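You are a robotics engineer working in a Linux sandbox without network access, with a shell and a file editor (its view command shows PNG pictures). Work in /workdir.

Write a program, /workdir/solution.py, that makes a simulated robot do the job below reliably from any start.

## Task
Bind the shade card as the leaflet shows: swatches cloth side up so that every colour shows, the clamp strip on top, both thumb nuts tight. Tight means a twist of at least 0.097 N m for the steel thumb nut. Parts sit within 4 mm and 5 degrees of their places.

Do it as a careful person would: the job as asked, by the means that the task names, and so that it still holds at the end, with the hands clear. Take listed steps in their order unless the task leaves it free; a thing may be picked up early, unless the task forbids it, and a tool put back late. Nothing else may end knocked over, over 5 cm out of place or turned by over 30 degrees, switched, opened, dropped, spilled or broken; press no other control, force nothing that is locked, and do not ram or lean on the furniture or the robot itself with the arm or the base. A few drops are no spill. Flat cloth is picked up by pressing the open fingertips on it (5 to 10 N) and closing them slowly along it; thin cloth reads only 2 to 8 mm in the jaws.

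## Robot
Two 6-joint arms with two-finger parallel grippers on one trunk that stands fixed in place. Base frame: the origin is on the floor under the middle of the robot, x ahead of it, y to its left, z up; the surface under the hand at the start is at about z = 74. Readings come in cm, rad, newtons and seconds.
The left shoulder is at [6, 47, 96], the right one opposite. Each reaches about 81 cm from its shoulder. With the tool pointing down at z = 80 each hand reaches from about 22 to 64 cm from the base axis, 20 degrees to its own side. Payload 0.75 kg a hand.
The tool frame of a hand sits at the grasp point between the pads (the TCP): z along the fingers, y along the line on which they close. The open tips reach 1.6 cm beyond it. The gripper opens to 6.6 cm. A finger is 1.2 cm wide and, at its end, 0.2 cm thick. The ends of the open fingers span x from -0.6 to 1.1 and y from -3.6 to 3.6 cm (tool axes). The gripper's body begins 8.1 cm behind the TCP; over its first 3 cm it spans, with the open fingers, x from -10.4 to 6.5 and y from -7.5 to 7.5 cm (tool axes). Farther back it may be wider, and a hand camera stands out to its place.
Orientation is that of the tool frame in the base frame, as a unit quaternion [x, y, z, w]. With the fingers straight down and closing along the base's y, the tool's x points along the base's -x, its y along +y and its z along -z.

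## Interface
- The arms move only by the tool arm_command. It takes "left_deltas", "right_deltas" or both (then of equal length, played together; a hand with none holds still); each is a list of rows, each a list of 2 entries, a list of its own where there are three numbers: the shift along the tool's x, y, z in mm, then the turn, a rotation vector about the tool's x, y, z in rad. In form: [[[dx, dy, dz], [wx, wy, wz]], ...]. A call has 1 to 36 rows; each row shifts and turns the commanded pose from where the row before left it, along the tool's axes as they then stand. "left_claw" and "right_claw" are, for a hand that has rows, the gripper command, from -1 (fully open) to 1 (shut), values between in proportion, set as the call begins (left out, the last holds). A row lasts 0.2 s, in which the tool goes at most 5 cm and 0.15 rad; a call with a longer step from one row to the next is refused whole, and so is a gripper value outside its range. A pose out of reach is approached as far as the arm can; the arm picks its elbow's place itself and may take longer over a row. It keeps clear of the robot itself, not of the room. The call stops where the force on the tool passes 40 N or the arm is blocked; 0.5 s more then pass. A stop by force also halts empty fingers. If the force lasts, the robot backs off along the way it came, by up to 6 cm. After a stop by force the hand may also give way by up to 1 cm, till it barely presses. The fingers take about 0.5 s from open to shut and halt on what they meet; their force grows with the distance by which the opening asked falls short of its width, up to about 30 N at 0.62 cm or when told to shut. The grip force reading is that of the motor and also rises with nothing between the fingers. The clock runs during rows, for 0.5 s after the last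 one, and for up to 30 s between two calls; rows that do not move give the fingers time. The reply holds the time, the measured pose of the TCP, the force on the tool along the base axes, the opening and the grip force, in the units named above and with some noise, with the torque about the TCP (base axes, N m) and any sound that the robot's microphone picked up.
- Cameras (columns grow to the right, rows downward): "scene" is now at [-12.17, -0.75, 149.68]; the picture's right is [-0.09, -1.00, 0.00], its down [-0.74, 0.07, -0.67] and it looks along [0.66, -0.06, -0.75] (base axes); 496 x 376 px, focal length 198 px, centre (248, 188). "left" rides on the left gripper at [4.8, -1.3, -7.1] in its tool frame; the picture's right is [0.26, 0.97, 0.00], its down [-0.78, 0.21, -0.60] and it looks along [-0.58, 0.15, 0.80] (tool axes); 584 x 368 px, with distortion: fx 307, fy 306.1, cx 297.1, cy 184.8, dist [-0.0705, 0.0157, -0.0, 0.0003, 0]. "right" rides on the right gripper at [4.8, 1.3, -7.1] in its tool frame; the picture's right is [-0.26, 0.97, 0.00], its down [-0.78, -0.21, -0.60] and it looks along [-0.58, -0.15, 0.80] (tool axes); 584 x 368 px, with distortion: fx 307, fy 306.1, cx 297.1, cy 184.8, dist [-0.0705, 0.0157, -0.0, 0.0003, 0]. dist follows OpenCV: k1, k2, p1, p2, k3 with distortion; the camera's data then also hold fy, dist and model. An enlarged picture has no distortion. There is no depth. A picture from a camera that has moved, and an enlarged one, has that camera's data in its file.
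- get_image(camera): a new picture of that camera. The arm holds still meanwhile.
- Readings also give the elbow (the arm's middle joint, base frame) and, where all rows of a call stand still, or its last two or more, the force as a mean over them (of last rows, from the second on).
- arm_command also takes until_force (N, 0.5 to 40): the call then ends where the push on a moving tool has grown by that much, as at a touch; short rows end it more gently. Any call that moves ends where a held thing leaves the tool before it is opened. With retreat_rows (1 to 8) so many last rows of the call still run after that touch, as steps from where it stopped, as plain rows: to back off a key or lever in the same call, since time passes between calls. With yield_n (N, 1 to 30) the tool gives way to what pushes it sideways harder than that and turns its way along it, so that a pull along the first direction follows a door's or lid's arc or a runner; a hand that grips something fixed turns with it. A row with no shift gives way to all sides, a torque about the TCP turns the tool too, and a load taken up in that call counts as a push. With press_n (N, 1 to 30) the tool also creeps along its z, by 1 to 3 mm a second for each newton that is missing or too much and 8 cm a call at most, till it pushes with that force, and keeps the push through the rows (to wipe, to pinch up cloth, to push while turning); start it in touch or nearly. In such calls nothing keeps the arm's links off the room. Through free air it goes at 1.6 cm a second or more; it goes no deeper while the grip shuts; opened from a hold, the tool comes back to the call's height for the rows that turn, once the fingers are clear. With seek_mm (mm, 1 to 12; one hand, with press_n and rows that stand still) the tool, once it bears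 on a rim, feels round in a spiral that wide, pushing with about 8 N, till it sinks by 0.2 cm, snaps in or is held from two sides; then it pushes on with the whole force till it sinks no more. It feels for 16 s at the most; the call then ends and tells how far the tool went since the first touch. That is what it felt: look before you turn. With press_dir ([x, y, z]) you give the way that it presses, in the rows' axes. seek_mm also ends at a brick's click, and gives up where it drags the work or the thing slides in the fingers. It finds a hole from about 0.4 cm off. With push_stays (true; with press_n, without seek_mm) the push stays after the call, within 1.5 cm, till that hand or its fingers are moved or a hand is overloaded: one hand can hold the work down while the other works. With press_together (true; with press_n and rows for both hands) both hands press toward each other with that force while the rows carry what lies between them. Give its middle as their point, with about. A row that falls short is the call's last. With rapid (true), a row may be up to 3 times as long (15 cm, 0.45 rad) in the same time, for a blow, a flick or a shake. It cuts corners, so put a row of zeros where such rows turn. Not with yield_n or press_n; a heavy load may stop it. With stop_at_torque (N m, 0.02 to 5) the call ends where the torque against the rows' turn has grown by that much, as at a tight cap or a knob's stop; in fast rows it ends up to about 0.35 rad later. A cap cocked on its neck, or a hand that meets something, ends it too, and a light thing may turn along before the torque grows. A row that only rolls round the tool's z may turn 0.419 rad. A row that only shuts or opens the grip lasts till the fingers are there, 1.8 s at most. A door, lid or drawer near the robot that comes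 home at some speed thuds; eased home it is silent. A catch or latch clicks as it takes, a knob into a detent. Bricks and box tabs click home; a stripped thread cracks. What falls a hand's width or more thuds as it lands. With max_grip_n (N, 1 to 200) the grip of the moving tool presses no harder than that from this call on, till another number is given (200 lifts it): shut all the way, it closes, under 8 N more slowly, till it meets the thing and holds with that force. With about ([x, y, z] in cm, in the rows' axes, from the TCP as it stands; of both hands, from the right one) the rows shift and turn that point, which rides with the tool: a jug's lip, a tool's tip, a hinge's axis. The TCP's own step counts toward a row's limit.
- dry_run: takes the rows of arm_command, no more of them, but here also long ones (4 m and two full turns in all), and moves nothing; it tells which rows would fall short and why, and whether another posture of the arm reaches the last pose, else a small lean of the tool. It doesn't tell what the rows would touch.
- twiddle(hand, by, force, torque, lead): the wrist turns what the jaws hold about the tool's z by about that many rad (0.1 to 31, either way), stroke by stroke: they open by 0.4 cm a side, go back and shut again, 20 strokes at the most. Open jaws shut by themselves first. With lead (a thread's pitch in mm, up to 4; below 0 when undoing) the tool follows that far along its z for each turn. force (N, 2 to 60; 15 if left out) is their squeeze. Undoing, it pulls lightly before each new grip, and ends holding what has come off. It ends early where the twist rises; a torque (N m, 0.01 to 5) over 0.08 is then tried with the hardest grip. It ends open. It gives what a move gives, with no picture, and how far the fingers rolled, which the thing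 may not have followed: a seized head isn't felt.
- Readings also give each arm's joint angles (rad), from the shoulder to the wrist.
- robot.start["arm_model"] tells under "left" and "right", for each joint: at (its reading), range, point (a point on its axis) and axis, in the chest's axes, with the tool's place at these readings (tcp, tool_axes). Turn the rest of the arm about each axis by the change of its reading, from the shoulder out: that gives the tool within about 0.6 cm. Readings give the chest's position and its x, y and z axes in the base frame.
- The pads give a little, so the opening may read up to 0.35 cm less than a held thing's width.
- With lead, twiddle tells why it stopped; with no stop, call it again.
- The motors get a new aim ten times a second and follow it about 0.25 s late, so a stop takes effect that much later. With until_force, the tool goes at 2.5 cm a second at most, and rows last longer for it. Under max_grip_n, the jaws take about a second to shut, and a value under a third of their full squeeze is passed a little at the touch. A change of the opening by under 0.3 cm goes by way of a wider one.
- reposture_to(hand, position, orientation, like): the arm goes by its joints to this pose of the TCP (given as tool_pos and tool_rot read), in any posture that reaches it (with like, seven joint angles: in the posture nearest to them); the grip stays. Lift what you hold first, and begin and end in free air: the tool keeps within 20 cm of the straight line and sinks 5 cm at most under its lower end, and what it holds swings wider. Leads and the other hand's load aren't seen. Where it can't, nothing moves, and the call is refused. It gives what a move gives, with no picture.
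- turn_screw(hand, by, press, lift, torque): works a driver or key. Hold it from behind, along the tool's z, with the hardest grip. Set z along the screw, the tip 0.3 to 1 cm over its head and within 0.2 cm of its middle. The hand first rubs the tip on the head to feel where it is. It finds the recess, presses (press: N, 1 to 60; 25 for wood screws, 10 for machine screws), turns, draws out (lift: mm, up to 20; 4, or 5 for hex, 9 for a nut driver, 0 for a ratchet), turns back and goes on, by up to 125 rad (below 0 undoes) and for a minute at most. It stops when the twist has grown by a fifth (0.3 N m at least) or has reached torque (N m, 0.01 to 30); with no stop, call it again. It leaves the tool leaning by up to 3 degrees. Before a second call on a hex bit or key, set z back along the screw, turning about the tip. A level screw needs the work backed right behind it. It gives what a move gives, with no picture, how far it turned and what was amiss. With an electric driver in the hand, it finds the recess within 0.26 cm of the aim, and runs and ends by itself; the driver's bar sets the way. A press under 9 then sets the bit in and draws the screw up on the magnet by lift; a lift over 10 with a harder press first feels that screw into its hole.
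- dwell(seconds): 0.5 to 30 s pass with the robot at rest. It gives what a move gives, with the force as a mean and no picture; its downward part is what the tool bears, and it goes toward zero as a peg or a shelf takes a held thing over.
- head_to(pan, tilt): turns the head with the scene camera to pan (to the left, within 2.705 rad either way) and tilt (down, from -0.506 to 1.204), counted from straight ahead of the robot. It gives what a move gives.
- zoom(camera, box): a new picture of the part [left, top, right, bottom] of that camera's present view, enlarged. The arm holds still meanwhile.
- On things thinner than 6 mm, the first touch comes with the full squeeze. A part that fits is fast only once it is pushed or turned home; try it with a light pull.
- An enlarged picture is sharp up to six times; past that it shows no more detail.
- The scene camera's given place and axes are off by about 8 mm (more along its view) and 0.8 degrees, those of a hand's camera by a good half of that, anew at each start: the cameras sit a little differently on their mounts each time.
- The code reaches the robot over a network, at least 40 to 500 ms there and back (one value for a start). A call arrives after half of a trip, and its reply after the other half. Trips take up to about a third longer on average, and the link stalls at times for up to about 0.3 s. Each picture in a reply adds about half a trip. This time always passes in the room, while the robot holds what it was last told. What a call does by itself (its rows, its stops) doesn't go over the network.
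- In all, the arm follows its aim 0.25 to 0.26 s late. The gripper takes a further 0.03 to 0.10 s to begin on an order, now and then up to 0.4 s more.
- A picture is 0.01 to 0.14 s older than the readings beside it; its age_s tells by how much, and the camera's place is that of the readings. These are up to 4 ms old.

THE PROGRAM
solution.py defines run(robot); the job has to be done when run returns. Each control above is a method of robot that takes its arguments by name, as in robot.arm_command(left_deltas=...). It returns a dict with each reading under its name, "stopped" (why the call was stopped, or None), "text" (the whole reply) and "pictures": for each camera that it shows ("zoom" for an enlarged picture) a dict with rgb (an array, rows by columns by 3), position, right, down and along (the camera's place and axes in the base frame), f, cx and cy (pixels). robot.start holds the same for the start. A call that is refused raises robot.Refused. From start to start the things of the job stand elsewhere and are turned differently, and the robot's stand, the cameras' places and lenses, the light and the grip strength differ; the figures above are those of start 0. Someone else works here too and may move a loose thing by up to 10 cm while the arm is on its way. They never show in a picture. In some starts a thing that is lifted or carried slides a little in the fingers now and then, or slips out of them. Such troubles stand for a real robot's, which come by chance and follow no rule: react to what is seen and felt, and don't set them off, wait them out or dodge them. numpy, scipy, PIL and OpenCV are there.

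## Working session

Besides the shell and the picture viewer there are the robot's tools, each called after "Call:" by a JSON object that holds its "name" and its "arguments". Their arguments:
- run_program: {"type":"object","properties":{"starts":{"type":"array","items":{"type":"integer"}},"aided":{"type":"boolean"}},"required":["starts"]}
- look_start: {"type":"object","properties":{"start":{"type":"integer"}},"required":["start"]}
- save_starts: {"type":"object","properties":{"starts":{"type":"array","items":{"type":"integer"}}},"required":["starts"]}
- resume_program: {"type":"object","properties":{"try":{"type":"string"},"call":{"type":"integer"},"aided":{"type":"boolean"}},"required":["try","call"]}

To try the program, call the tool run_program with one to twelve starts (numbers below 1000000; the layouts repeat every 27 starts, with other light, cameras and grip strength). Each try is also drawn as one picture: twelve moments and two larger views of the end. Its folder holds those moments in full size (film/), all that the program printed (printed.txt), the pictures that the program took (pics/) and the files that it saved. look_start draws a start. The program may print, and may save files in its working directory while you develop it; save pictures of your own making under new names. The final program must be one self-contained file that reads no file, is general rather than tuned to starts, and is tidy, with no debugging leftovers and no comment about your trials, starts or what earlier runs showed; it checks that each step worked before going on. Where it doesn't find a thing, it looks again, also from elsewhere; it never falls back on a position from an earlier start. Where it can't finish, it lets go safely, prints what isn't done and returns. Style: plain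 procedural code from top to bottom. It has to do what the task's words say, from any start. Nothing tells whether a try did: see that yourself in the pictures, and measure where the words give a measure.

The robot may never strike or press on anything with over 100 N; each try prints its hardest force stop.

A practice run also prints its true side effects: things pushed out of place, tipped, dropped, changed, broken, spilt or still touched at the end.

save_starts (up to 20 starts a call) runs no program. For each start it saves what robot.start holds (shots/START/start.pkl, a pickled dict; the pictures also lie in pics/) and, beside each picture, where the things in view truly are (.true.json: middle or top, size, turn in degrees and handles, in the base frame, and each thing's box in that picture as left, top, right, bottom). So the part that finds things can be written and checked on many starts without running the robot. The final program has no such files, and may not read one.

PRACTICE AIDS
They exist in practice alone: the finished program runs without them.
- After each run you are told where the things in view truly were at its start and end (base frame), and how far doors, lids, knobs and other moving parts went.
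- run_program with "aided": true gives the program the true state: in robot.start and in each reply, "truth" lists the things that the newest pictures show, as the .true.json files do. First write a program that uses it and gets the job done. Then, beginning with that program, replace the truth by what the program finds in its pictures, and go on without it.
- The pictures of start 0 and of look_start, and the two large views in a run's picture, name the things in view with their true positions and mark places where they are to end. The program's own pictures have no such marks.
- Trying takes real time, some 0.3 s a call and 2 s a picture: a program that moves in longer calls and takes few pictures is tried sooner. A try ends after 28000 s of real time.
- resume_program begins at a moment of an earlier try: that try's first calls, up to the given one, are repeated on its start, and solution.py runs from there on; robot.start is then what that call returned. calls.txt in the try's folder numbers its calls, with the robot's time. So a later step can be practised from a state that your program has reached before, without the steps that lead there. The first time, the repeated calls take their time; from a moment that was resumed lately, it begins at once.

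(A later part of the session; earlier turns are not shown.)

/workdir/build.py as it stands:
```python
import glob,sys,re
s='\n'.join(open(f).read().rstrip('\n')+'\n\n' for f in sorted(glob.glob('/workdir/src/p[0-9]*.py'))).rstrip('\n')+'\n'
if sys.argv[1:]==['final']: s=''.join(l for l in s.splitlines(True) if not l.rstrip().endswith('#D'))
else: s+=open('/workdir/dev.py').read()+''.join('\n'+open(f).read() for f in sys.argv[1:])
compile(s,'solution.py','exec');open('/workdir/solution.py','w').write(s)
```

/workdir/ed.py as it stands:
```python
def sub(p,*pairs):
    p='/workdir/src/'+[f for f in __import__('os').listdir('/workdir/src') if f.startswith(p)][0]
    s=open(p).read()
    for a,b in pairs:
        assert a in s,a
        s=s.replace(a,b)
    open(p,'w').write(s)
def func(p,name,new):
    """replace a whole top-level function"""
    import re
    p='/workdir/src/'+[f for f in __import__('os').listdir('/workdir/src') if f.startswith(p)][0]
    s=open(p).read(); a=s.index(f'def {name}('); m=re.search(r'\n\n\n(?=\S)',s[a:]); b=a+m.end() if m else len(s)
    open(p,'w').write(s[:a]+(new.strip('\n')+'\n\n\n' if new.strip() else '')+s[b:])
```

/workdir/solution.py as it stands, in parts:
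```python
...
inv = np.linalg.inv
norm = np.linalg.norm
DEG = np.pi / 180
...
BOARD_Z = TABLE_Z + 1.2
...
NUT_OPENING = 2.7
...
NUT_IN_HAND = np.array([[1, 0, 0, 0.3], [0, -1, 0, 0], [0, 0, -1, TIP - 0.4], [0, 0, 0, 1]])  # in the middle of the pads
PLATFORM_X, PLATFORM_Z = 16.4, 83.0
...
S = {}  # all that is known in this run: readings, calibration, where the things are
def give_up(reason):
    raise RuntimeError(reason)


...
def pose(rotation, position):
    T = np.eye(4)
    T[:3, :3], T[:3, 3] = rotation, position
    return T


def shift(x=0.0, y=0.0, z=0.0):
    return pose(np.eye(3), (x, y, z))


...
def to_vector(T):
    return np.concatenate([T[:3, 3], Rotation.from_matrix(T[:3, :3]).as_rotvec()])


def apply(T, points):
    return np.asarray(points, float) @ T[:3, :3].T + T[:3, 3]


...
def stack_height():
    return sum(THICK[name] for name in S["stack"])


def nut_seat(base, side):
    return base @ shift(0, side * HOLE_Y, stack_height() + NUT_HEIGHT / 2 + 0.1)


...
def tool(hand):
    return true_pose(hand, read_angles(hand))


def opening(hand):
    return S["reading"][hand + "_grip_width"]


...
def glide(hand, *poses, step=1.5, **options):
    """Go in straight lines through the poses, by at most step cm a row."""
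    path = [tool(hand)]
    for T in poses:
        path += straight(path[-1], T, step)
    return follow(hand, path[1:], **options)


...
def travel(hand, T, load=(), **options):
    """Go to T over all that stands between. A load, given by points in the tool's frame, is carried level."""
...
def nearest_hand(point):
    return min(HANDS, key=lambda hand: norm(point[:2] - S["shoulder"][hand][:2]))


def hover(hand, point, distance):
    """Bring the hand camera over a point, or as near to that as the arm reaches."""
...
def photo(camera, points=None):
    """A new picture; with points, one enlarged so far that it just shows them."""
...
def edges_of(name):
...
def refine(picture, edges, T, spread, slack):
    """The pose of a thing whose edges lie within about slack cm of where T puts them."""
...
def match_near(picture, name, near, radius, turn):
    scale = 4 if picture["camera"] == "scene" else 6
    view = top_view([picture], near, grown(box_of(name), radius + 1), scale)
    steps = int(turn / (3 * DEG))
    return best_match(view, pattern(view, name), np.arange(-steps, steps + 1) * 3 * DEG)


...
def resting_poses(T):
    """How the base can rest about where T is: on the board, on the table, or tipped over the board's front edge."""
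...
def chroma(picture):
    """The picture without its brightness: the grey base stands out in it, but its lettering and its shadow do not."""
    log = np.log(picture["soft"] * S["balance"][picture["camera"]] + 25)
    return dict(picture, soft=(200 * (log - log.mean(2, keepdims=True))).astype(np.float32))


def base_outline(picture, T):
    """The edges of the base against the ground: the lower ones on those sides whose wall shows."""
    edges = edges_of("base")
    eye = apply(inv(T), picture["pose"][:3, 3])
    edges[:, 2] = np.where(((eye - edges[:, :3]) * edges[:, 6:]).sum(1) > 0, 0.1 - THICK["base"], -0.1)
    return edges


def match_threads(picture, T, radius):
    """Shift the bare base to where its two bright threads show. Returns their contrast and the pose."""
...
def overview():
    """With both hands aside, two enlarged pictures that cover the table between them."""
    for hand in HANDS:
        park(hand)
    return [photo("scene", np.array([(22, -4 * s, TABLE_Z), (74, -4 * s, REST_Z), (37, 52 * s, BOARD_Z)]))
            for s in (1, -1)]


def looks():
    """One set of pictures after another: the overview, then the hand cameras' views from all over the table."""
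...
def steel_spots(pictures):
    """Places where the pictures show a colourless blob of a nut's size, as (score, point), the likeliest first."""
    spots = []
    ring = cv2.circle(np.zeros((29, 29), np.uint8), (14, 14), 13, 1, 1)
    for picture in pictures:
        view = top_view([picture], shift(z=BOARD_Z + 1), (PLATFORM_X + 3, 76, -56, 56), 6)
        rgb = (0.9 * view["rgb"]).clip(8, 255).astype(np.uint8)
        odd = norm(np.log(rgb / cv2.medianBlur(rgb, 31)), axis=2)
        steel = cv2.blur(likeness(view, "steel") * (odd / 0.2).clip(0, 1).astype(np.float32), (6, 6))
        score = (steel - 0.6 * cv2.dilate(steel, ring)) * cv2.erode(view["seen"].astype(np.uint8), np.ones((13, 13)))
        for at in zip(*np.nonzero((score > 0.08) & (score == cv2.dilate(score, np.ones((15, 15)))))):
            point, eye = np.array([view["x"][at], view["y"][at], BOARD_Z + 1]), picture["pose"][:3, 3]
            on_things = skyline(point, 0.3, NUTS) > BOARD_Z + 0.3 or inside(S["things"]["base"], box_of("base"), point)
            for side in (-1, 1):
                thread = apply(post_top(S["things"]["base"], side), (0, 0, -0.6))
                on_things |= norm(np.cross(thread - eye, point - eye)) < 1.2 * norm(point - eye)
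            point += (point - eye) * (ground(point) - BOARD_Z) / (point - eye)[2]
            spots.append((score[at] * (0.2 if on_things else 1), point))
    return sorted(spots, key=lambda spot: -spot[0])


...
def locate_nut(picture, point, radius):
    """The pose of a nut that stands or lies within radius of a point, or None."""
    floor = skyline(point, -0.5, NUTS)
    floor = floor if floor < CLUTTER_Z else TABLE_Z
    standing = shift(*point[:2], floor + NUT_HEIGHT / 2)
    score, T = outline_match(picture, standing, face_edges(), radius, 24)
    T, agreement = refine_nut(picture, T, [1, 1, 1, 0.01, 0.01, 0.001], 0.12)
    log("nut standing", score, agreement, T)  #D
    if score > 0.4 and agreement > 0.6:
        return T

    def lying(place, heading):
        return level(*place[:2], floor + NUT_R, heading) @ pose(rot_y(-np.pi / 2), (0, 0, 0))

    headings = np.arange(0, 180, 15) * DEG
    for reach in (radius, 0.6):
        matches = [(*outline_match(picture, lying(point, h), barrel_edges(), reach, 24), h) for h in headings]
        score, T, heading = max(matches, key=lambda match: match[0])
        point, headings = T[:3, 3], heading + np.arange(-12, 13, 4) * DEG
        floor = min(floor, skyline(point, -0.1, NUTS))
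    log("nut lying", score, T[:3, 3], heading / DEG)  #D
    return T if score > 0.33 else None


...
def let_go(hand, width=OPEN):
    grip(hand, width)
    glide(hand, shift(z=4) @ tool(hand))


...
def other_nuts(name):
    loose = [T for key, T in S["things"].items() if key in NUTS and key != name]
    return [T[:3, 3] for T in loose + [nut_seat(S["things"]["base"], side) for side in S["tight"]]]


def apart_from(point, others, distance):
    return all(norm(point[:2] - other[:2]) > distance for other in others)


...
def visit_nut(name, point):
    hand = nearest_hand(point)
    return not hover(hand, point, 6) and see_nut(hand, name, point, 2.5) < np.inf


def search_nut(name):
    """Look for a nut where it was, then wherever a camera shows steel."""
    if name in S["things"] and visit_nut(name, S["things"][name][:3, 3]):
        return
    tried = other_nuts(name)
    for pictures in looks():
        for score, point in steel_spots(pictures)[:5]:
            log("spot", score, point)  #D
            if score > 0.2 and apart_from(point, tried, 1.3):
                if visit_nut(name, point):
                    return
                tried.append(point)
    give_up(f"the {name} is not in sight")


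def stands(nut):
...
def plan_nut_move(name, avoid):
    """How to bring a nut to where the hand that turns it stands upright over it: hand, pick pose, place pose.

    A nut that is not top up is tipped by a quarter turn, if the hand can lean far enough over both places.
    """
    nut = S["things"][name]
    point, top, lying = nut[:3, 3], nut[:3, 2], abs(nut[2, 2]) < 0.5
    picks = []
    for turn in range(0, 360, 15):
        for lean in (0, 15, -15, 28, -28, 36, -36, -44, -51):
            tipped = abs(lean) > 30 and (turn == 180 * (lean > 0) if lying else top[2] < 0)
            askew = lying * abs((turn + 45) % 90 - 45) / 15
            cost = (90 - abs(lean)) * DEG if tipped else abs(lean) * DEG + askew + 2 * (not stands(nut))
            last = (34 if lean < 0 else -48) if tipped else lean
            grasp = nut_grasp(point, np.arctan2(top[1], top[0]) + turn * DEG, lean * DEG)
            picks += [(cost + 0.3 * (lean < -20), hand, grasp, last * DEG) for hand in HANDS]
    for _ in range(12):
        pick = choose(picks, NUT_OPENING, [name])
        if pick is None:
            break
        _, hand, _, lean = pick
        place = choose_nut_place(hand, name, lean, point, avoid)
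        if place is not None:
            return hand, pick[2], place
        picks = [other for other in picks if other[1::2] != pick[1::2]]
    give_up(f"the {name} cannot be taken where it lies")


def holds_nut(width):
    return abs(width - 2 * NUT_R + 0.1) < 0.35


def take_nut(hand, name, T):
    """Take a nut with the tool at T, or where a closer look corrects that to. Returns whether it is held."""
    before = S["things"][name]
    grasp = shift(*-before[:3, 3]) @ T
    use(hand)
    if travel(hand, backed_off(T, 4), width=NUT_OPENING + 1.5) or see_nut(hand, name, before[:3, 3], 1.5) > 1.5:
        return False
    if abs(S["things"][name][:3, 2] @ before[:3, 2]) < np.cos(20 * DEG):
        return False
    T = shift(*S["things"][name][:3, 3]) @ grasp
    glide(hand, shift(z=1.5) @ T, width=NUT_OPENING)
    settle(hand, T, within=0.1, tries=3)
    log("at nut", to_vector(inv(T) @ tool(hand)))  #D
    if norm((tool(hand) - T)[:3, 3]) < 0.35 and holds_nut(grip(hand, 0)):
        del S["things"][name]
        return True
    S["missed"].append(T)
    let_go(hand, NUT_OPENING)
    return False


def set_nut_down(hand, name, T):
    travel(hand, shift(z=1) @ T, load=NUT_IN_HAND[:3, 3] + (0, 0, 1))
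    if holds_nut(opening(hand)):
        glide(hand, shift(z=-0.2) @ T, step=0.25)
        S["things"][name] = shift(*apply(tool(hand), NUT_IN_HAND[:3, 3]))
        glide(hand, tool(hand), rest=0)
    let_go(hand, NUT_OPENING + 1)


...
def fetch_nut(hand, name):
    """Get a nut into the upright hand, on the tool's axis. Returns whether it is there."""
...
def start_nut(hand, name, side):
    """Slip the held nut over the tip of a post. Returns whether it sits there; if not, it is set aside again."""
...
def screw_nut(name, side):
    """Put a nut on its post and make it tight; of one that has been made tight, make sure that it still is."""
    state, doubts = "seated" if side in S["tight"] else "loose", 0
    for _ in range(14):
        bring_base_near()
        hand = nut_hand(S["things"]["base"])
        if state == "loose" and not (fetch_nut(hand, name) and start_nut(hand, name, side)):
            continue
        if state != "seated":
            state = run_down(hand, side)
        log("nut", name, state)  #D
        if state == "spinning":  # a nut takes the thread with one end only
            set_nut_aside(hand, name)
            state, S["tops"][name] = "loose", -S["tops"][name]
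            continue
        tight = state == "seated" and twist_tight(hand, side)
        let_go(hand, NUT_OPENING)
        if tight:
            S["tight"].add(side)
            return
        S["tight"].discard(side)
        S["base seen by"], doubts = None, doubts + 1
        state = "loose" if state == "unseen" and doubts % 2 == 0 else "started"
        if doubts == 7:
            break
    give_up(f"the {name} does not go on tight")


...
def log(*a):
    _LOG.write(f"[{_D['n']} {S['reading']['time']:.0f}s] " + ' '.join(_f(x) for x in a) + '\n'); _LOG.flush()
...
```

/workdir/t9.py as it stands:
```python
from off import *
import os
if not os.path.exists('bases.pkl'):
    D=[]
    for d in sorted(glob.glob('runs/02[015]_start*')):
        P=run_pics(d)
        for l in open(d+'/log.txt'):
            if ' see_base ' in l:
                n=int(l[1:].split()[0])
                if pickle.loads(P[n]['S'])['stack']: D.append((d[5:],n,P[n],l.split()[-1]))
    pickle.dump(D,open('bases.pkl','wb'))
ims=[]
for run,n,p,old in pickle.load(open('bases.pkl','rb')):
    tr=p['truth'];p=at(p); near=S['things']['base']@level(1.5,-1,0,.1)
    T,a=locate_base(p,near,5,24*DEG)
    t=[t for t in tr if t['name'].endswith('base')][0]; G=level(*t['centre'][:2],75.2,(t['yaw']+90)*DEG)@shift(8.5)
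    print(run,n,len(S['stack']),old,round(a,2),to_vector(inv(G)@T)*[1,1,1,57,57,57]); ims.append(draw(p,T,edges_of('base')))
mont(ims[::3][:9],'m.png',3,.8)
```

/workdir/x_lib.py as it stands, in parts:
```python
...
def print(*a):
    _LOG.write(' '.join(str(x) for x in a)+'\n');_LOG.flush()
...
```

View /workdir/m.png

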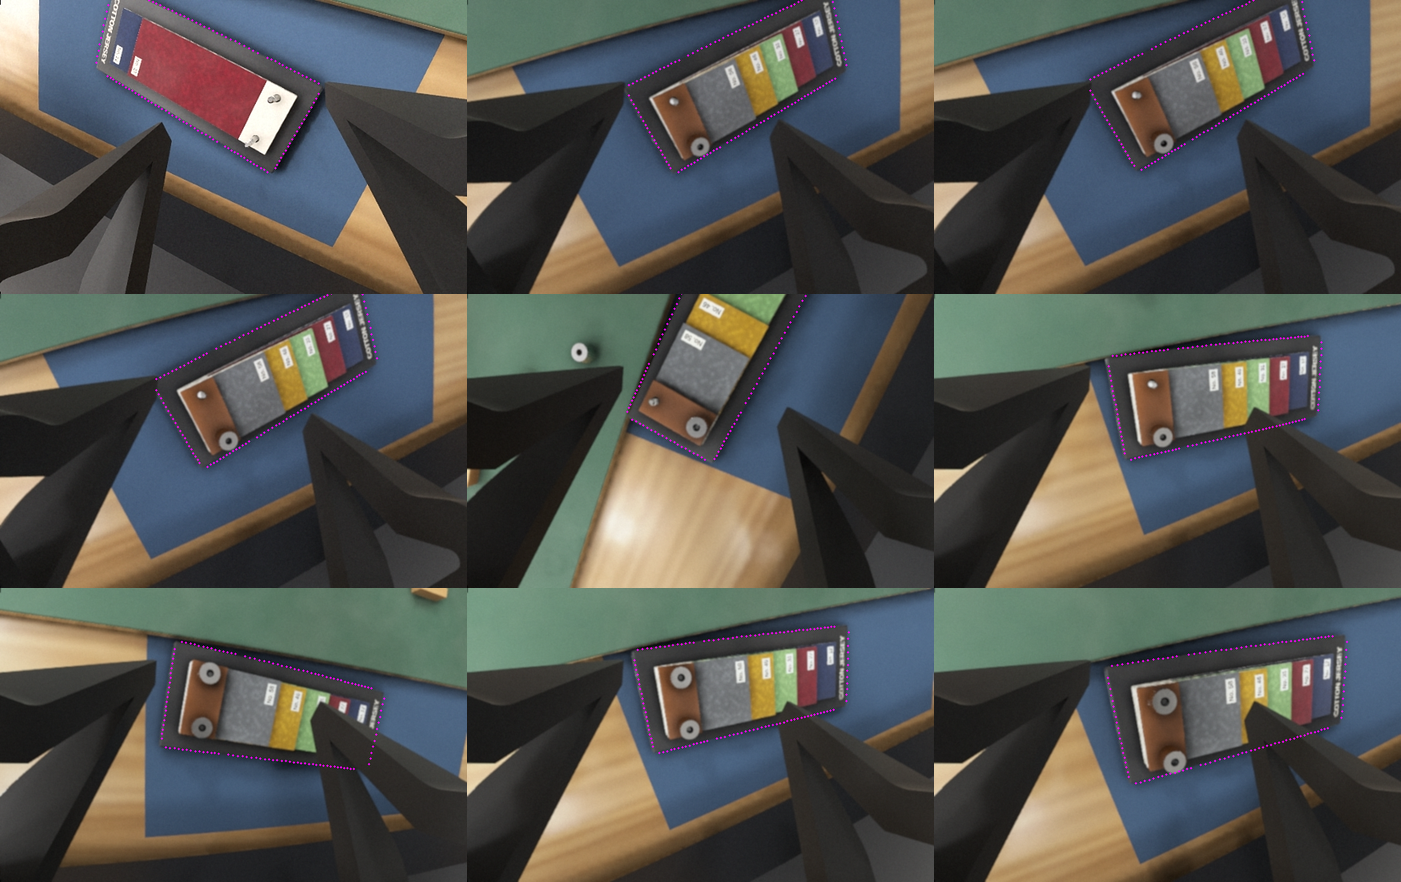

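```bash
cd /workdir && cat > e.py <<'E'
from ed import *
func('p3','locate_base','''def fit_outline(picture, T, slack):
    return refine(chroma(picture), base_outline(picture, T), T, [1, 1, 0.02, 0.001, 0.001, 0.2], slack)[:2]


def locate_base(picture, near, radius, turn):
    """The pose of the base, within radius and turn of a pose, and the share of its outline that agrees."""
    found, top = [], shift(z=stack_height())
    for T in resting_poses(match_near(picture, "base", near @ shift(z=-0.4), radius, turn)[1]):
        T = match_near(picture, "base", T, 1.5, 4 * DEG)[1]
        if S["stack"]:
            T = fit_outline(picture, T, 1)[0]
            card, share, _ = refine(picture, edges_of(S["stack"][-1]), T @ top, [1, 1, 0.1, 0.005, 0.005, 0.2], 0.5)
            plain, T = share > 0.5, pose(T[:3, :3], (card @ inv(top))[:3, 3])
        else:
            contrast, T = match_threads(picture, T, 2)
            plain = contrast > 0.12
        outline, agreement = fit_outline(picture, T, 0.7)
        log("base candidate", T, plain, agreement, to_vector(inv(T) @ outline))  #D
        found.append((pose(outline[:3, :3], T[:3, 3]), plain * agreement - 0.3 * norm((outline - T)[:2, 3])))
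    return max(found, key=lambda fit: fit[1])
''')
func('p4','looks','''def looks(last_seen=None):
    """One set of pictures after another: over a thing's last place, the overview, then from all over the table."""
    lookouts = [np.array([x, y, BOARD_Z]) for y in (-30, -10, 10, 30) for x in (58, 44, 30)]
    for lookout in [last_seen] * (last_seen is not None) + [None] + lookouts:
        if lookout is None:
            yield overview()
        else:
            hover(nearest_hand(lookout), lookout, 17)
            yield [photo(nearest_hand(lookout))]
''')
func('p8','search_nut','''def search_nut(name):
    """Look for a nut where it was, then wherever a camera shows steel."""
    last_seen = S["things"][name][:3, 3] if name in S["things"] else None
    if last_seen is not None and visit_nut(name, last_seen):
        return
    tried = other_nuts(name)
    for pictures in looks(last_seen):
        for score, point in steel_spots(pictures)[:4]:
            log("spot", score, point)  #D
            if score > 0.11 and apart_from(point, tried, 1.3):
                if visit_nut(name, point):
                    return
                tried.append(point)
    give_up(f"the {name} is not in sight")
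''')
func('p8','set_nut_down','''def release_nut(hand, name):
    S["things"][name] = shift(*apply(tool(hand), NUT_IN_HAND[:3, 3]))
    let_go(hand, NUT_OPENING + 1)


def set_nut_down(hand, name, T):
    if holds_nut(opening(hand)):
        travel(hand, shift(z=1) @ T, load=NUT_IN_HAND[:3, 3] + (0, 0, 1))
    if holds_nut(opening(hand)):
        glide(hand, shift(z=-0.2) @ T, step=0.25)
        glide(hand, tool(hand), rest=0)
    release_nut(hand, name)
''')
sub('p8',('''            let_go(hand, NUT_OPENING)
            return False
        picture''','''            release_nut(hand, name)
            return False
        picture'''),
('''    search_nut(name)
    nut = S["things"][name]
    away''','''    nut = S["things"][name]
    away'''),
('''        if state == "loose" and not (fetch_nut(hand, name) and start_nut(hand, name, side)):
            continue
''','''        if state == "loose":
            search_nut(name)
            if norm((S["things"][name] - nut_seat(S["things"]["base"], side))[:3, 3]) < 0.9:
                del S["things"][name]
            elif not (fetch_nut(hand, name) and start_nut(hand, name, side)):
                continue
'''))
sub('p5',('(PLATFORM_X + 3, 76, -56, 56)','(PLATFORM_X + 5.5, 73, -56, 56)'),
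('    if score > 0.4 and agreement > 0.6:','    if (score > 0.4 and agreement > 0.6) or (score > 0.2 and agreement > 0.85):'))
E
python e.py; python t9.py | awk '{print $5}' | tr '\n' ' '; cat > names.py <<'E'
# poor man's pyflakes: undefined globals, unused globals, long lines
import ast,builtins,sys,symtable
s=open('solution.py').read();t=symtable.symtable(s,'s','exec');G={x.get_name() for x in t.get_symbols() if x.is_assigned() or x.is_imported() or x.is_namespace()};used=set(x.get_name() for x in t.get_symbols() if x.is_referenced())
def walk(t):
    for c in t.get_children():
        for x in c.get_symbols():
            if x.is_global():
                used.add(x.get_name())
                if x.get_name() not in G and not hasattr(builtins,x.get_name()): print('undefined',x.get_name(),c.get_name())
            elif x.is_local() and x.get_name() in G and c.get_name() not in('lambda',): print('shadows',x.get_name(),c.get_name())
        walk(c)
walk(t);print('unused',G-used);print('long',[i+1 for i,l in enumerate(s.split('\n')) if len(l)>120])
E
python build.py final; python names.py; python build.py
```

```text
0.97 0.94 0.93 0.88 0.95 0.94 0.96 0.89 0.95 0.94 0.91 0.85 0.83 0.9 0.87 0.87 0.77 0.55 0.87 0.63 0.95 0.91 0.94 0.65 0.94 0.93 0.86 shadows swing inverse
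shadows inside best_match
shadows ground pattern
shadows outward line_edge
shadows outward round_edge
shadows landmark note_sighting
shadows landmark adjust
shadows run lead_route
shadows lead plan_base_move
unused {'run', 'HOLE_R'}
long [56, 717, 955, 1154, 1157, 1219, 1323, 1348, 1581, 1681]
```

Call:
{"name": "run_program", "arguments": {"starts": [2,6,10,20,21,3,9,5], "aided": true}}

```text
start 2: the program ran to its end; ended at 1046 s after 434 calls; force stops 0; side effects: none; picture: runs/026_start2/film.png
truly, at the start (base frame, cm): shade card base middle [57.4, 0.8, 77.3], turned -83.0 degrees; blue swatch middle [55.0, -22.0, 76.6], turned -90.0 degrees; red swatch middle [55.0, 17.5, 76.6], turned -90.0 degrees; green swatch middle [53.0, 37.5, 76.6], turned -90.0 degrees; yellow swatch middle [52.0, -11.5, 76.6], turned -90.0 degrees; grey swatch middle [51.0, 27.5, 76.6], turned -90.0 degrees; clamp strip middle [59.0, -33.0, 76.6], turned -90.0 degrees; steel thumb nut middle [37.5, -35.7, 74.7], turned 88.0 degrees; steel thumb nut middle [67.8, -17.4, 75.9], turned -56.0 degrees; swatch board middle [55.0, 3.0, 75.2], turned -90.0 degrees; pink face towel middle [44.4, -52.6, 76.3], its own corners [[52.6, -52.9, 75.7], [50.3, -60.6, 74.7], [46.8, -62.8, 75.8], [36.8, -45.2, 81.9]], 38% lying open
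truly, at the end (base frame, cm): shade card base middle [32.3, 1.7, 76.1], turned 10.0 degrees; blue swatch middle [32.3, 2.0, 75.4], turned 10.0 degrees; red swatch middle [32.0, 3.4, 75.7], turned 10.0 degrees; green swatch middle [31.8, 4.8, 76.0], turned 10.0 degrees; yellow swatch middle [31.4, 6.1, 76.3], turned 10.0 degrees; grey swatch middle [31.2, 7.5, 76.6], turned 10.0 degrees; clamp strip middle [30.8, 10.0, 77.0], turned 10.0 degrees; steel thumb nut middle [28.8, 9.7, 78.0], turned 162.0 degrees; steel thumb nut middle [32.7, 10.4, 78.0], turned -139.0 degrees; pink face towel middle [44.4, -52.6, 76.3], its own corners [[52.6, -52.9, 75.7], [50.3, -60.6, 74.7], [46.8, -62.8, 75.8], [36.8, -45.2, 81.9]], 38% lying open; towel basket middle [54.5, -53.6, 77.0], turned -90.0 degrees; green face towel middle [63.2, -54.0, 76.9], its own corners [[57.7, -46.2, 75.7], [62.2, -53.4, 74.7], [71.9, -62.7, 79.5], [63.5, -44.5, 76.9]], 29% lying open
The shade card is bound and both nuts are tight.

start 6: the program ran to its end; ended at 1040 s after 465 calls; force stops 0; side effects: none; picture: runs/026_start6/film.png
truly, at the start (base frame, cm): shade card base middle [32.4, 12.5, 77.0], turned 10.0 degrees; blue swatch middle [52.0, -17.6, 76.6], turned -87.0 degrees; red swatch middle [50.2, 21.9, 76.6], turned -87.0 degrees; green swatch middle [47.4, 41.8, 76.6], turned -87.0 degrees; yellow swatch middle [48.5, -7.2, 76.6], turned -87.0 degrees; grey swatch middle [45.8, 31.7, 76.6], turned -87.0 degrees; clamp strip middle [56.5, -28.4, 76.6], turned -87.0 degrees; steel thumb nut middle [59.1, -37.2, 74.7], turned 6.0 degrees; steel thumb nut middle [65.6, -13.5, 75.9], turned 125.0 degrees; swatch board middle [50.9, 7.4, 75.2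], turned -87.0 degrees
truly, at the end (base frame, cm): shade card base middle [29.7, 4.6, 76.1], turned 4.0 degrees; blue swatch middle [29.8, 5.0, 75.4], turned 4.0 degrees; red swatch middle [29.6, 6.4, 75.7], turned 4.0 degrees; green swatch middle [29.5, 7.7, 76.0], turned 4.0 degrees; yellow swatch middle [29.4, 9.1, 76.3], turned 4.0 degrees; grey swatch middle [29.3, 10.6, 76.6], turned 4.0 degrees; clamp strip middle [29.2, 13.0, 77.0], turned 3.0 degrees; steel thumb nut middle [27.1, 12.9, 78.0], turned 26.0 degrees; steel thumb nut middle [31.1, 13.2, 78.0], turned 97.0 degrees; pink face towel middle [44.4, -52.6, 76.3], its own corners [[52.6, -52.9, 75.7], [50.3, -60.5, 74.7], [46.8, -62.8, 75.8], [36.8, -45.2, 81.9]], 38% lying open; towel basket middle [54.5, -53.6, 77.0], turned -90.0 degrees; green face towel middle [63.2, -53.9, 76.9], its own corners [[57.7, -46.2, 75.7], [62.2, -53.4, 74.7], [71.9, -62.7, 79.5], [63.5, -44.5, 76.9]], 29% lying open
The shade card is bound and both nuts are tight.

start 10: the program ran to its end; ended at 803 s after 341 calls; force stops 0; side effects: none; picture: runs/026_start10/film.png
truly, at the start (base frame, cm): shade card base middle [37.4, 1.0, 77.2], turned 96.0 degrees; blue swatch middle [55.0, -22.0, 76.6], turned -90.0 degrees; red swatch middle [55.0, 17.5, 76.6], turned -90.0 degrees; green swatch middle [53.0, 37.5, 76.6], turned -90.0 degrees; yellow swatch middle [52.0, -11.5, 76.6], turned -90.0 degrees; grey swatch middle [51.0, 27.5, 76.6], turned -90.0 degrees; clamp strip middle [59.0, -33.0, 76.6], turned -90.0 degrees; steel thumb nut middle [61.4, -40.4, 75.9], turned -163.0 degrees; steel thumb nut middle [37.2, -31.3, 74.7], turned -89.0 degrees; swatch board middle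 [55.0, 3.0, 75.2], turned -90.0 degrees; pink face towel middle [44.4, -52.6, 76.3], its own corners [[52.6, -52.9, 75.7], [50.3, -60.6, 74.7], [46.8, -62.8, 75.8], [36.8, -45.2, 81.9]], 38% lying open
truly, at the end (base frame, cm): shade card base middle [30.9, -0.1, 76.1], turned 162.0 degrees; blue swatch middle [30.9, -0.3, 75.4], turned 162.0 degrees; red swatch middle [30.5, -1.7, 75.7], turned 162.0 degrees; green swatch middle [29.9, -3.0, 76.0], turned 162.0 degrees; yellow swatch middle [29.6, -4.3, 76.3], turned 162.0 degrees; grey swatch middle [29.0, -5.6, 76.6], turned 162.0 degrees; clamp strip middle [28.3, -8.1, 77.0], turned -18.0 degrees; steel thumb nut middle [34.3, -25.9, 74.7], turned 119.0 degrees; pink face towel middle [44.4, -52.6, 76.3], its own corners [[52.6, -52.9, 75.7], [50.3, -60.6, 74.7], [46.8, -62.8, 75.8], [36.8, -45.2, 81.9]], 38% lying open; towel basket middle [54.5, -53.6, 77.0], turned -90.0 degrees; swatch board middle [55.0, 3.0, 75.2], turned -90.0 degrees; green face towel middle [63.2, -54.0, 76.9], its own corners [[57.7, -46.2, 75.7], [62.2, -53.4, 74.7], [71.9, -62.7, 79.5], [63.5, -44.5, 76.9]], 29% lying open
Stopped: it found no way there; nothing moved. Not done: first nut, second nut.

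start 20: the program ran to its end; ended at 1351 s after 483 calls; force stops 0; side effects: none; picture: runs/026_start20/film.png
truly, at the start (base frame, cm): shade card base middle [45.2, -3.4, 77.3], turned -90.0 degrees; blue swatch middle [50.8, -24.0, 76.6], turned -92.0 degrees; red swatch middle [52.1, 15.4, 76.6], turned -92.0 degrees; green swatch middle [50.8, 35.5, 76.6], turned -92.0 degrees; yellow swatch middle [48.1, -13.4, 76.6], turned -92.0 degrees; grey swatch middle [48.5, 25.6, 76.6], turned -92.0 degrees; clamp strip middle [54.4, -35.2, 76.6], turned -92.0 degrees; steel thumb nut middle [60.9, -35.8, 75.9], turned -76.0 degrees; steel thumb nut middle [60.6, -17.9, 75.9], turned -115.0 degrees; swatch board middle [51.6, 1.0, 75.2], turned -92.0 degrees; pink face towel middle [44.4, -57.6, 76.3], its own corners [[52.6, -57.9, 75.7], [50.3, -65.5, 74.7], [46.8, -67.8, 75.8], [36.8, -50.2, 81.9]], 38% lying open
truly, at the end (base frame, cm): shade card base middle [30.5, 2.6, 76.1], turned -6.0 degrees; blue swatch middle [30.6, 2.9, 75.4], turned -6.0 degrees; red swatch middle [30.7, 4.3, 75.7], turned -6.0 degrees; green swatch middle [30.9, 5.7, 76.0], turned -5.0 degrees; yellow swatch middle [30.9, 7.1, 76.3], turned -5.0 degrees; grey swatch middle [31.1, 8.4, 76.6], turned -6.0 degrees; clamp strip middle [31.4, 10.9, 77.0], turned -6.0 degrees; steel thumb nut middle [29.4, 11.1, 78.0], turned 117.0 degrees; steel thumb nut middle [33.3, 10.7, 78.0], turned -134.0 degrees; pink face towel middle [44.4, -57.6, 76.3], its own corners [[52.6, -57.9, 75.7], [50.3, -65.5, 74.7], [46.8, -67.8, 75.8], [36.8, -50.2, 81.9]], 38% lying open; towel basket middle [54.5, -58.6, 77.0], turned -90.0 degrees; green face towel middle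 [63.2, -58.9, 76.9], its own corners [[57.7, -51.2, 75.7], [62.2, -58.4, 74.7], [71.9, -67.7, 79.5], [63.5, -49.5, 76.9]], 29% lying open
The shade card is bound and both nuts are tight.

start 21: the program ran to its end; ended at 124 s after 48 calls; force stops 0; side effects: none; picture: runs/026_start21/film.png
truly, at the start (base frame, cm): shade card base middle [55.0, 3.0, 77.3], turned -90.0 degrees; blue swatch middle [55.0, -22.0, 76.6], turned -90.0 degrees; red swatch middle [55.0, 17.5, 76.6], turned -90.0 degrees; green swatch middle [53.0, 37.5, 76.6], turned -90.0 degrees; yellow swatch middle [52.0, -11.5, 76.6], turned -90.0 degrees; grey swatch middle [51.0, 27.5, 76.6], turned -90.0 degrees; clamp strip middle [59.0, -33.0, 76.6], turned -90.0 degrees; steel thumb nut middle [50.2, -34.0, 75.9], turned -101.0 degrees; steel thumb nut middle [36.7, -32.1, 74.7], turned -66.0 degrees; swatch board middle [55.0, 3.0, 75.2], turned -90.0 degrees; pink face towel middle [44.4, -52.6, 76.3], its own corners [[52.6, -52.9, 75.7], [50.3, -60.6, 74.7], [46.8, -62.8, 75.8], [36.8, -45.2, 81.9]], 38% lying open
truly, at the end (base frame, cm): shade card base middle [55.4, 2.2, 77.3], turned -94.0 degrees; blue swatch middle [55.0, -22.0, 76.6], turned -90.0 degrees; red swatch middle [55.0, 17.5, 76.6], turned -90.0 degrees; green swatch middle [53.0, 37.5, 76.6], turned -90.0 degrees; yellow swatch middle [52.0, -11.5, 76.6], turned -90.0 degrees; grey swatch middle [51.0, 27.5, 76.6], turned -90.0 degrees; clamp strip middle [59.0, -33.0, 76.6], turned -90.0 degrees; steel thumb nut middle [50.2, -34.0, 75.9], turned -101.0 degrees; steel thumb nut middle [36.7, -32.1, 74.7], turned -66.0 degrees; pink face towel middle [44.4, -52.6, 76.3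], its own corners [[52.6, -52.9, 75.7], [50.3, -60.6, 74.7], [46.8, -62.8, 75.8], [36.8, -45.2, 81.9]], 38% lying open; towel basket middle [54.5, -53.6, 77.0], turned -90.0 degrees; green face towel middle [63.2, -54.0, 76.9], its own corners [[57.7, -46.2, 75.7], [62.2, -53.4, 74.7], [71.9, -62.7, 79.5], [63.5, -44.5, 76.9]], 29% lying open
Stopped: the base cannot be brought within reach. Not done: blue, red, green, yellow, grey, strip, first nut, second nut.

start 3: the program ran to its end; ended at 1141 s after 464 calls; force stops 0; side effects: none; picture: runs/026_start3/film.png
truly, at the start (base frame, cm): shade card base middle [57.4, 2.5, 77.3], turned -56.0 degrees; blue swatch middle [54.7, -22.5, 76.6], turned -90.0 degrees; red swatch middle [54.6, 17.0, 76.6], turned -90.0 degrees; green swatch middle [52.6, 37.0, 76.6], turned -90.0 degrees; yellow swatch middle [51.7, -12.0, 76.6], turned -90.0 degrees; grey swatch middle [50.6, 27.0, 76.6], turned -90.0 degrees; clamp strip middle [58.7, -33.5, 76.6], turned -90.0 degrees; steel thumb nut middle [52.1, -37.4, 75.9], turned -144.0 degrees; swatch board middle [54.7, 2.5, 75.2], turned -90.0 degrees; pink face towel middle [44.4, -52.6, 76.3], its own corners [[52.6, -52.9, 75.7], [50.3, -60.5, 74.7], [46.9, -62.7, 75.8], [36.8, -45.1, 81.9]], 38% lying open; towel basket middle [54.5, -53.6, 77.0], turned -90.0 degrees; green face towel middle [63.2, -53.9, 76.9], its own corners [[57.7, -46.1, 75.7], [62.2, -53.4, 74.7], [71.9, -62.7, 79.5], [63.5, -44.5, 76.9]], 29% lying open
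truly, at the end (base frame, cm): shade card base middle [31.0, 2.6, 76.1], turned 13.0 degrees; blue swatch middle [30.9, 2.9, 75.4], turned 13.0 degrees; red swatch middle [30.6, 4.3, 75.7], turned 13.0 degrees; green swatch middle [30.3, 5.6, 76.0], turned 13.0 degrees; yellow swatch middle [30.0, 7.0, 76.3], turned 13.0 degrees; grey swatch middle [29.6, 8.3, 76.6], turned 13.0 degrees; clamp strip middle [29.0, 10.7, 77.0], turned 12.0 degrees; steel thumb nut middle [27.1, 10.3, 78.0], turned -25.0 degrees; steel thumb nut middle [31.0, 11.2, 78.0], turned -26.0 degrees; pink face towel middle [44.4, -52.6, 76.3], its own corners [[52.6, -52.9, 75.7], [50.3, -60.5, 74.7], [46.9, -62.7, 75.8], [36.8, -45.1, 81.9]], 38% lying open; towel basket middle [54.5, -53.6, 77.0], turned -90.0 degrees; green face towel middle [63.2, -53.9, 76.9], its own corners [[57.7, -46.1, 75.7], [62.2, -53.4, 74.7], [71.9, -62.7, 79.5], [63.5, -44.5, 76.9]], 29% lying open
The shade card is bound and both nuts are tight.

start 9: the program ran to its end; ended at 1058 s after 448 calls; force stops 0; side effects: none; picture: runs/026_start9/film.png
truly, at the start (base frame, cm): shade card base middle [38.2, -2.2, 77.3], turned -103.0 degrees; blue swatch middle [54.9, -25.2, 76.6], turned -89.0 degrees; red swatch middle [54.5, 14.3, 76.6], turned -89.0 degrees; green swatch middle [52.3, 34.3, 76.6], turned -89.0 degrees; yellow swatch middle [51.8, -14.7, 76.6], turned -89.0 degrees; grey swatch middle [50.4, 24.2, 76.6], turned -89.0 degrees; clamp strip middle [59.0, -36.2, 76.6], turned -89.0 degrees; steel thumb nut middle [39.4, -13.8, 75.9], turned 180.0 degrees; steel thumb nut middle [43.3, -31.2, 75.9], turned -117.0 degrees; swatch board middle [54.6, -0.2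, 75.2], turned -89.0 degrees; pink face towel middle [44.4, -57.6, 76.3], its own corners [[52.6, -57.9, 75.7], [50.3, -65.5, 74.7], [46.9, -67.7, 75.8], [36.8, -50.1, 81.9]], 38% lying open
truly, at the end (base frame, cm): shade card base middle [31.4, -2.7, 76.1], turned 167.0 degrees; blue swatch middle [31.4, -3.0, 75.4], turned 166.0 degrees; red swatch middle [31.0, -4.3, 75.7], turned 166.0 degrees; green swatch middle [30.7, -5.7, 76.0], turned 166.0 degrees; yellow swatch middle [30.4, -7.1, 76.3], turned 166.0 degrees; grey swatch middle [30.0, -8.3, 76.6], turned 166.0 degrees; clamp strip middle [29.4, -10.8, 77.0], turned 166.0 degrees; steel thumb nut middle [27.5, -10.4, 78.0], turned -118.0 degrees; steel thumb nut middle [31.4, -11.3, 78.0], turned -79.0 degrees; pink face towel middle [44.4, -57.6, 76.3], its own corners [[52.6, -57.9, 75.7], [50.3, -65.5, 74.7], [46.9, -67.7, 75.8], [36.8, -50.1, 81.9]], 38% lying open; towel basket middle [54.5, -58.6, 77.0], turned -90.0 degrees; green face towel middle [63.2, -58.9, 76.9], its own corners [[57.7, -51.1, 75.7], [62.2, -58.4, 74.7], [71.9, -67.7, 79.5], [63.5, -49.5, 76.9]], 29% lying open
The shade card is bound and both nuts are tight.

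start 5: the program ran to its end; ended at 1003 s after 395 calls; force stops 0; side effects: none; picture: runs/026_start5/film.png
truly, at the start (base frame, cm): shade card base middle [50.5, 0.8, 77.3], turned -106.0 degrees; blue swatch middle [53.4, -22.4, 76.6], turned -90.0 degrees; red swatch middle [53.5, 17.1, 76.6], turned -90.0 degrees; green swatch middle [51.5, 37.1, 76.6], turned -90.0 degrees; yellow swatch middle [50.4, -11.9, 76.6], turned -90.0 degrees; grey swatch middle [49.5, 27.1, 76.6], turned -90.0 degrees; clamp strip middle [57.4, -33.4, 76.6], turned -90.0 degrees; steel thumb nut middle [42.0, -10.6, 75.9], turned -108.0 degrees; steel thumb nut middle [65.5, -10.9, 75.9], turned -96.0 degrees; swatch board middle [53.5, 2.6, 75.2], turned -90.0 degrees
truly, at the end (base frame, cm): shade card base middle [30.6, -0.3, 76.1], turned 174.0 degrees; blue swatch middle [30.5, -0.6, 75.4], turned 175.0 degrees; red swatch middle [30.5, -2.0, 75.7], turned 174.0 degrees; green swatch middle [30.4, -3.3, 76.0], turned 174.0 degrees; yellow swatch middle [30.1, -4.7, 76.3], turned 174.0 degrees; grey swatch middle [30.1, -6.1, 76.6], turned 174.0 degrees; clamp strip middle [29.8, -8.7, 77.0], turned 174.0 degrees; steel thumb nut middle [31.7, -8.8, 78.0], turned -78.0 degrees; steel thumb nut middle [27.7, -8.4, 78.0], turned 65.0 degrees; pink face towel middle [44.4, -52.6, 76.3], its own corners [[52.6, -52.9, 75.7], [50.3, -60.5, 74.7], [46.9, -62.7, 75.8], [36.8, -45.1, 81.9]], 38% lying open; towel basket middle [54.5, -53.6, 77.0], turned -90.0 degrees; green face towel middle [63.2, -53.9, 76.9], its own corners [[57.7, -46.1, 75.7], [62.2, -53.4, 74.7], [71.9, -62.7, 79.5], [63.5, -44.5, 76.9]], 29% lying open
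The shade card is bound and both nuts are tight.
```

```bash
cd /workdir; ls; ls runs | tail -20; wc -l src/*
```

```text
armerr.pkl
armerr.py
armfit.py
bases.pkl
build.py
cols.py
ctl.py
dev.py
dl.py
e.py
e1.py
e2.py
e3.py
e4.py
e5.py
ed.py
f1.py
f2.py
f3.py
f4.py
fing.pkl
fing.py
fric.py
fric2.py
g1.py
g2.py
h1.py
h2.py
h3.py
h4.py
h5.py
m.png
mont.py
names.py
off.py
p3_bak.py
pics
q1.py
q2.py
runs
shots
sm.py
solution.py
src
src_025
start0
t1.py
t2.py
t3.py
t4.py
t5.py
t6.py
t7.py
t8.py
t9.py
tips.pkl
tl.py
v0.py
vw.py
x_lib.py
020_start7
021_start10
021_start14
021_start19
021_start22
022_start14
023_start14
024_start14
025_start12
025_start2
025_start20
025_start6
026_start10
026_start2
026_start20
026_start21
026_start3
026_start5
026_start6
026_start9
  165 src/p1_base.py
  281 src/p2_arm.py
  438 src/p3_vision.py
  183 src/p4_survey.py
   66 src/p5_nutvision.py
  181 src/p6_tow.py
  198 src/p7_cards.py
  339 src/p8_nuts.py
   31 src/p9_run.py
 1882 total
```

```bash
cd /workdir; cat src/p1.py src/p2.py
```

```text
cat: src/p1.py: No such file or directory
cat: src/p2.py: No such file or directory
```

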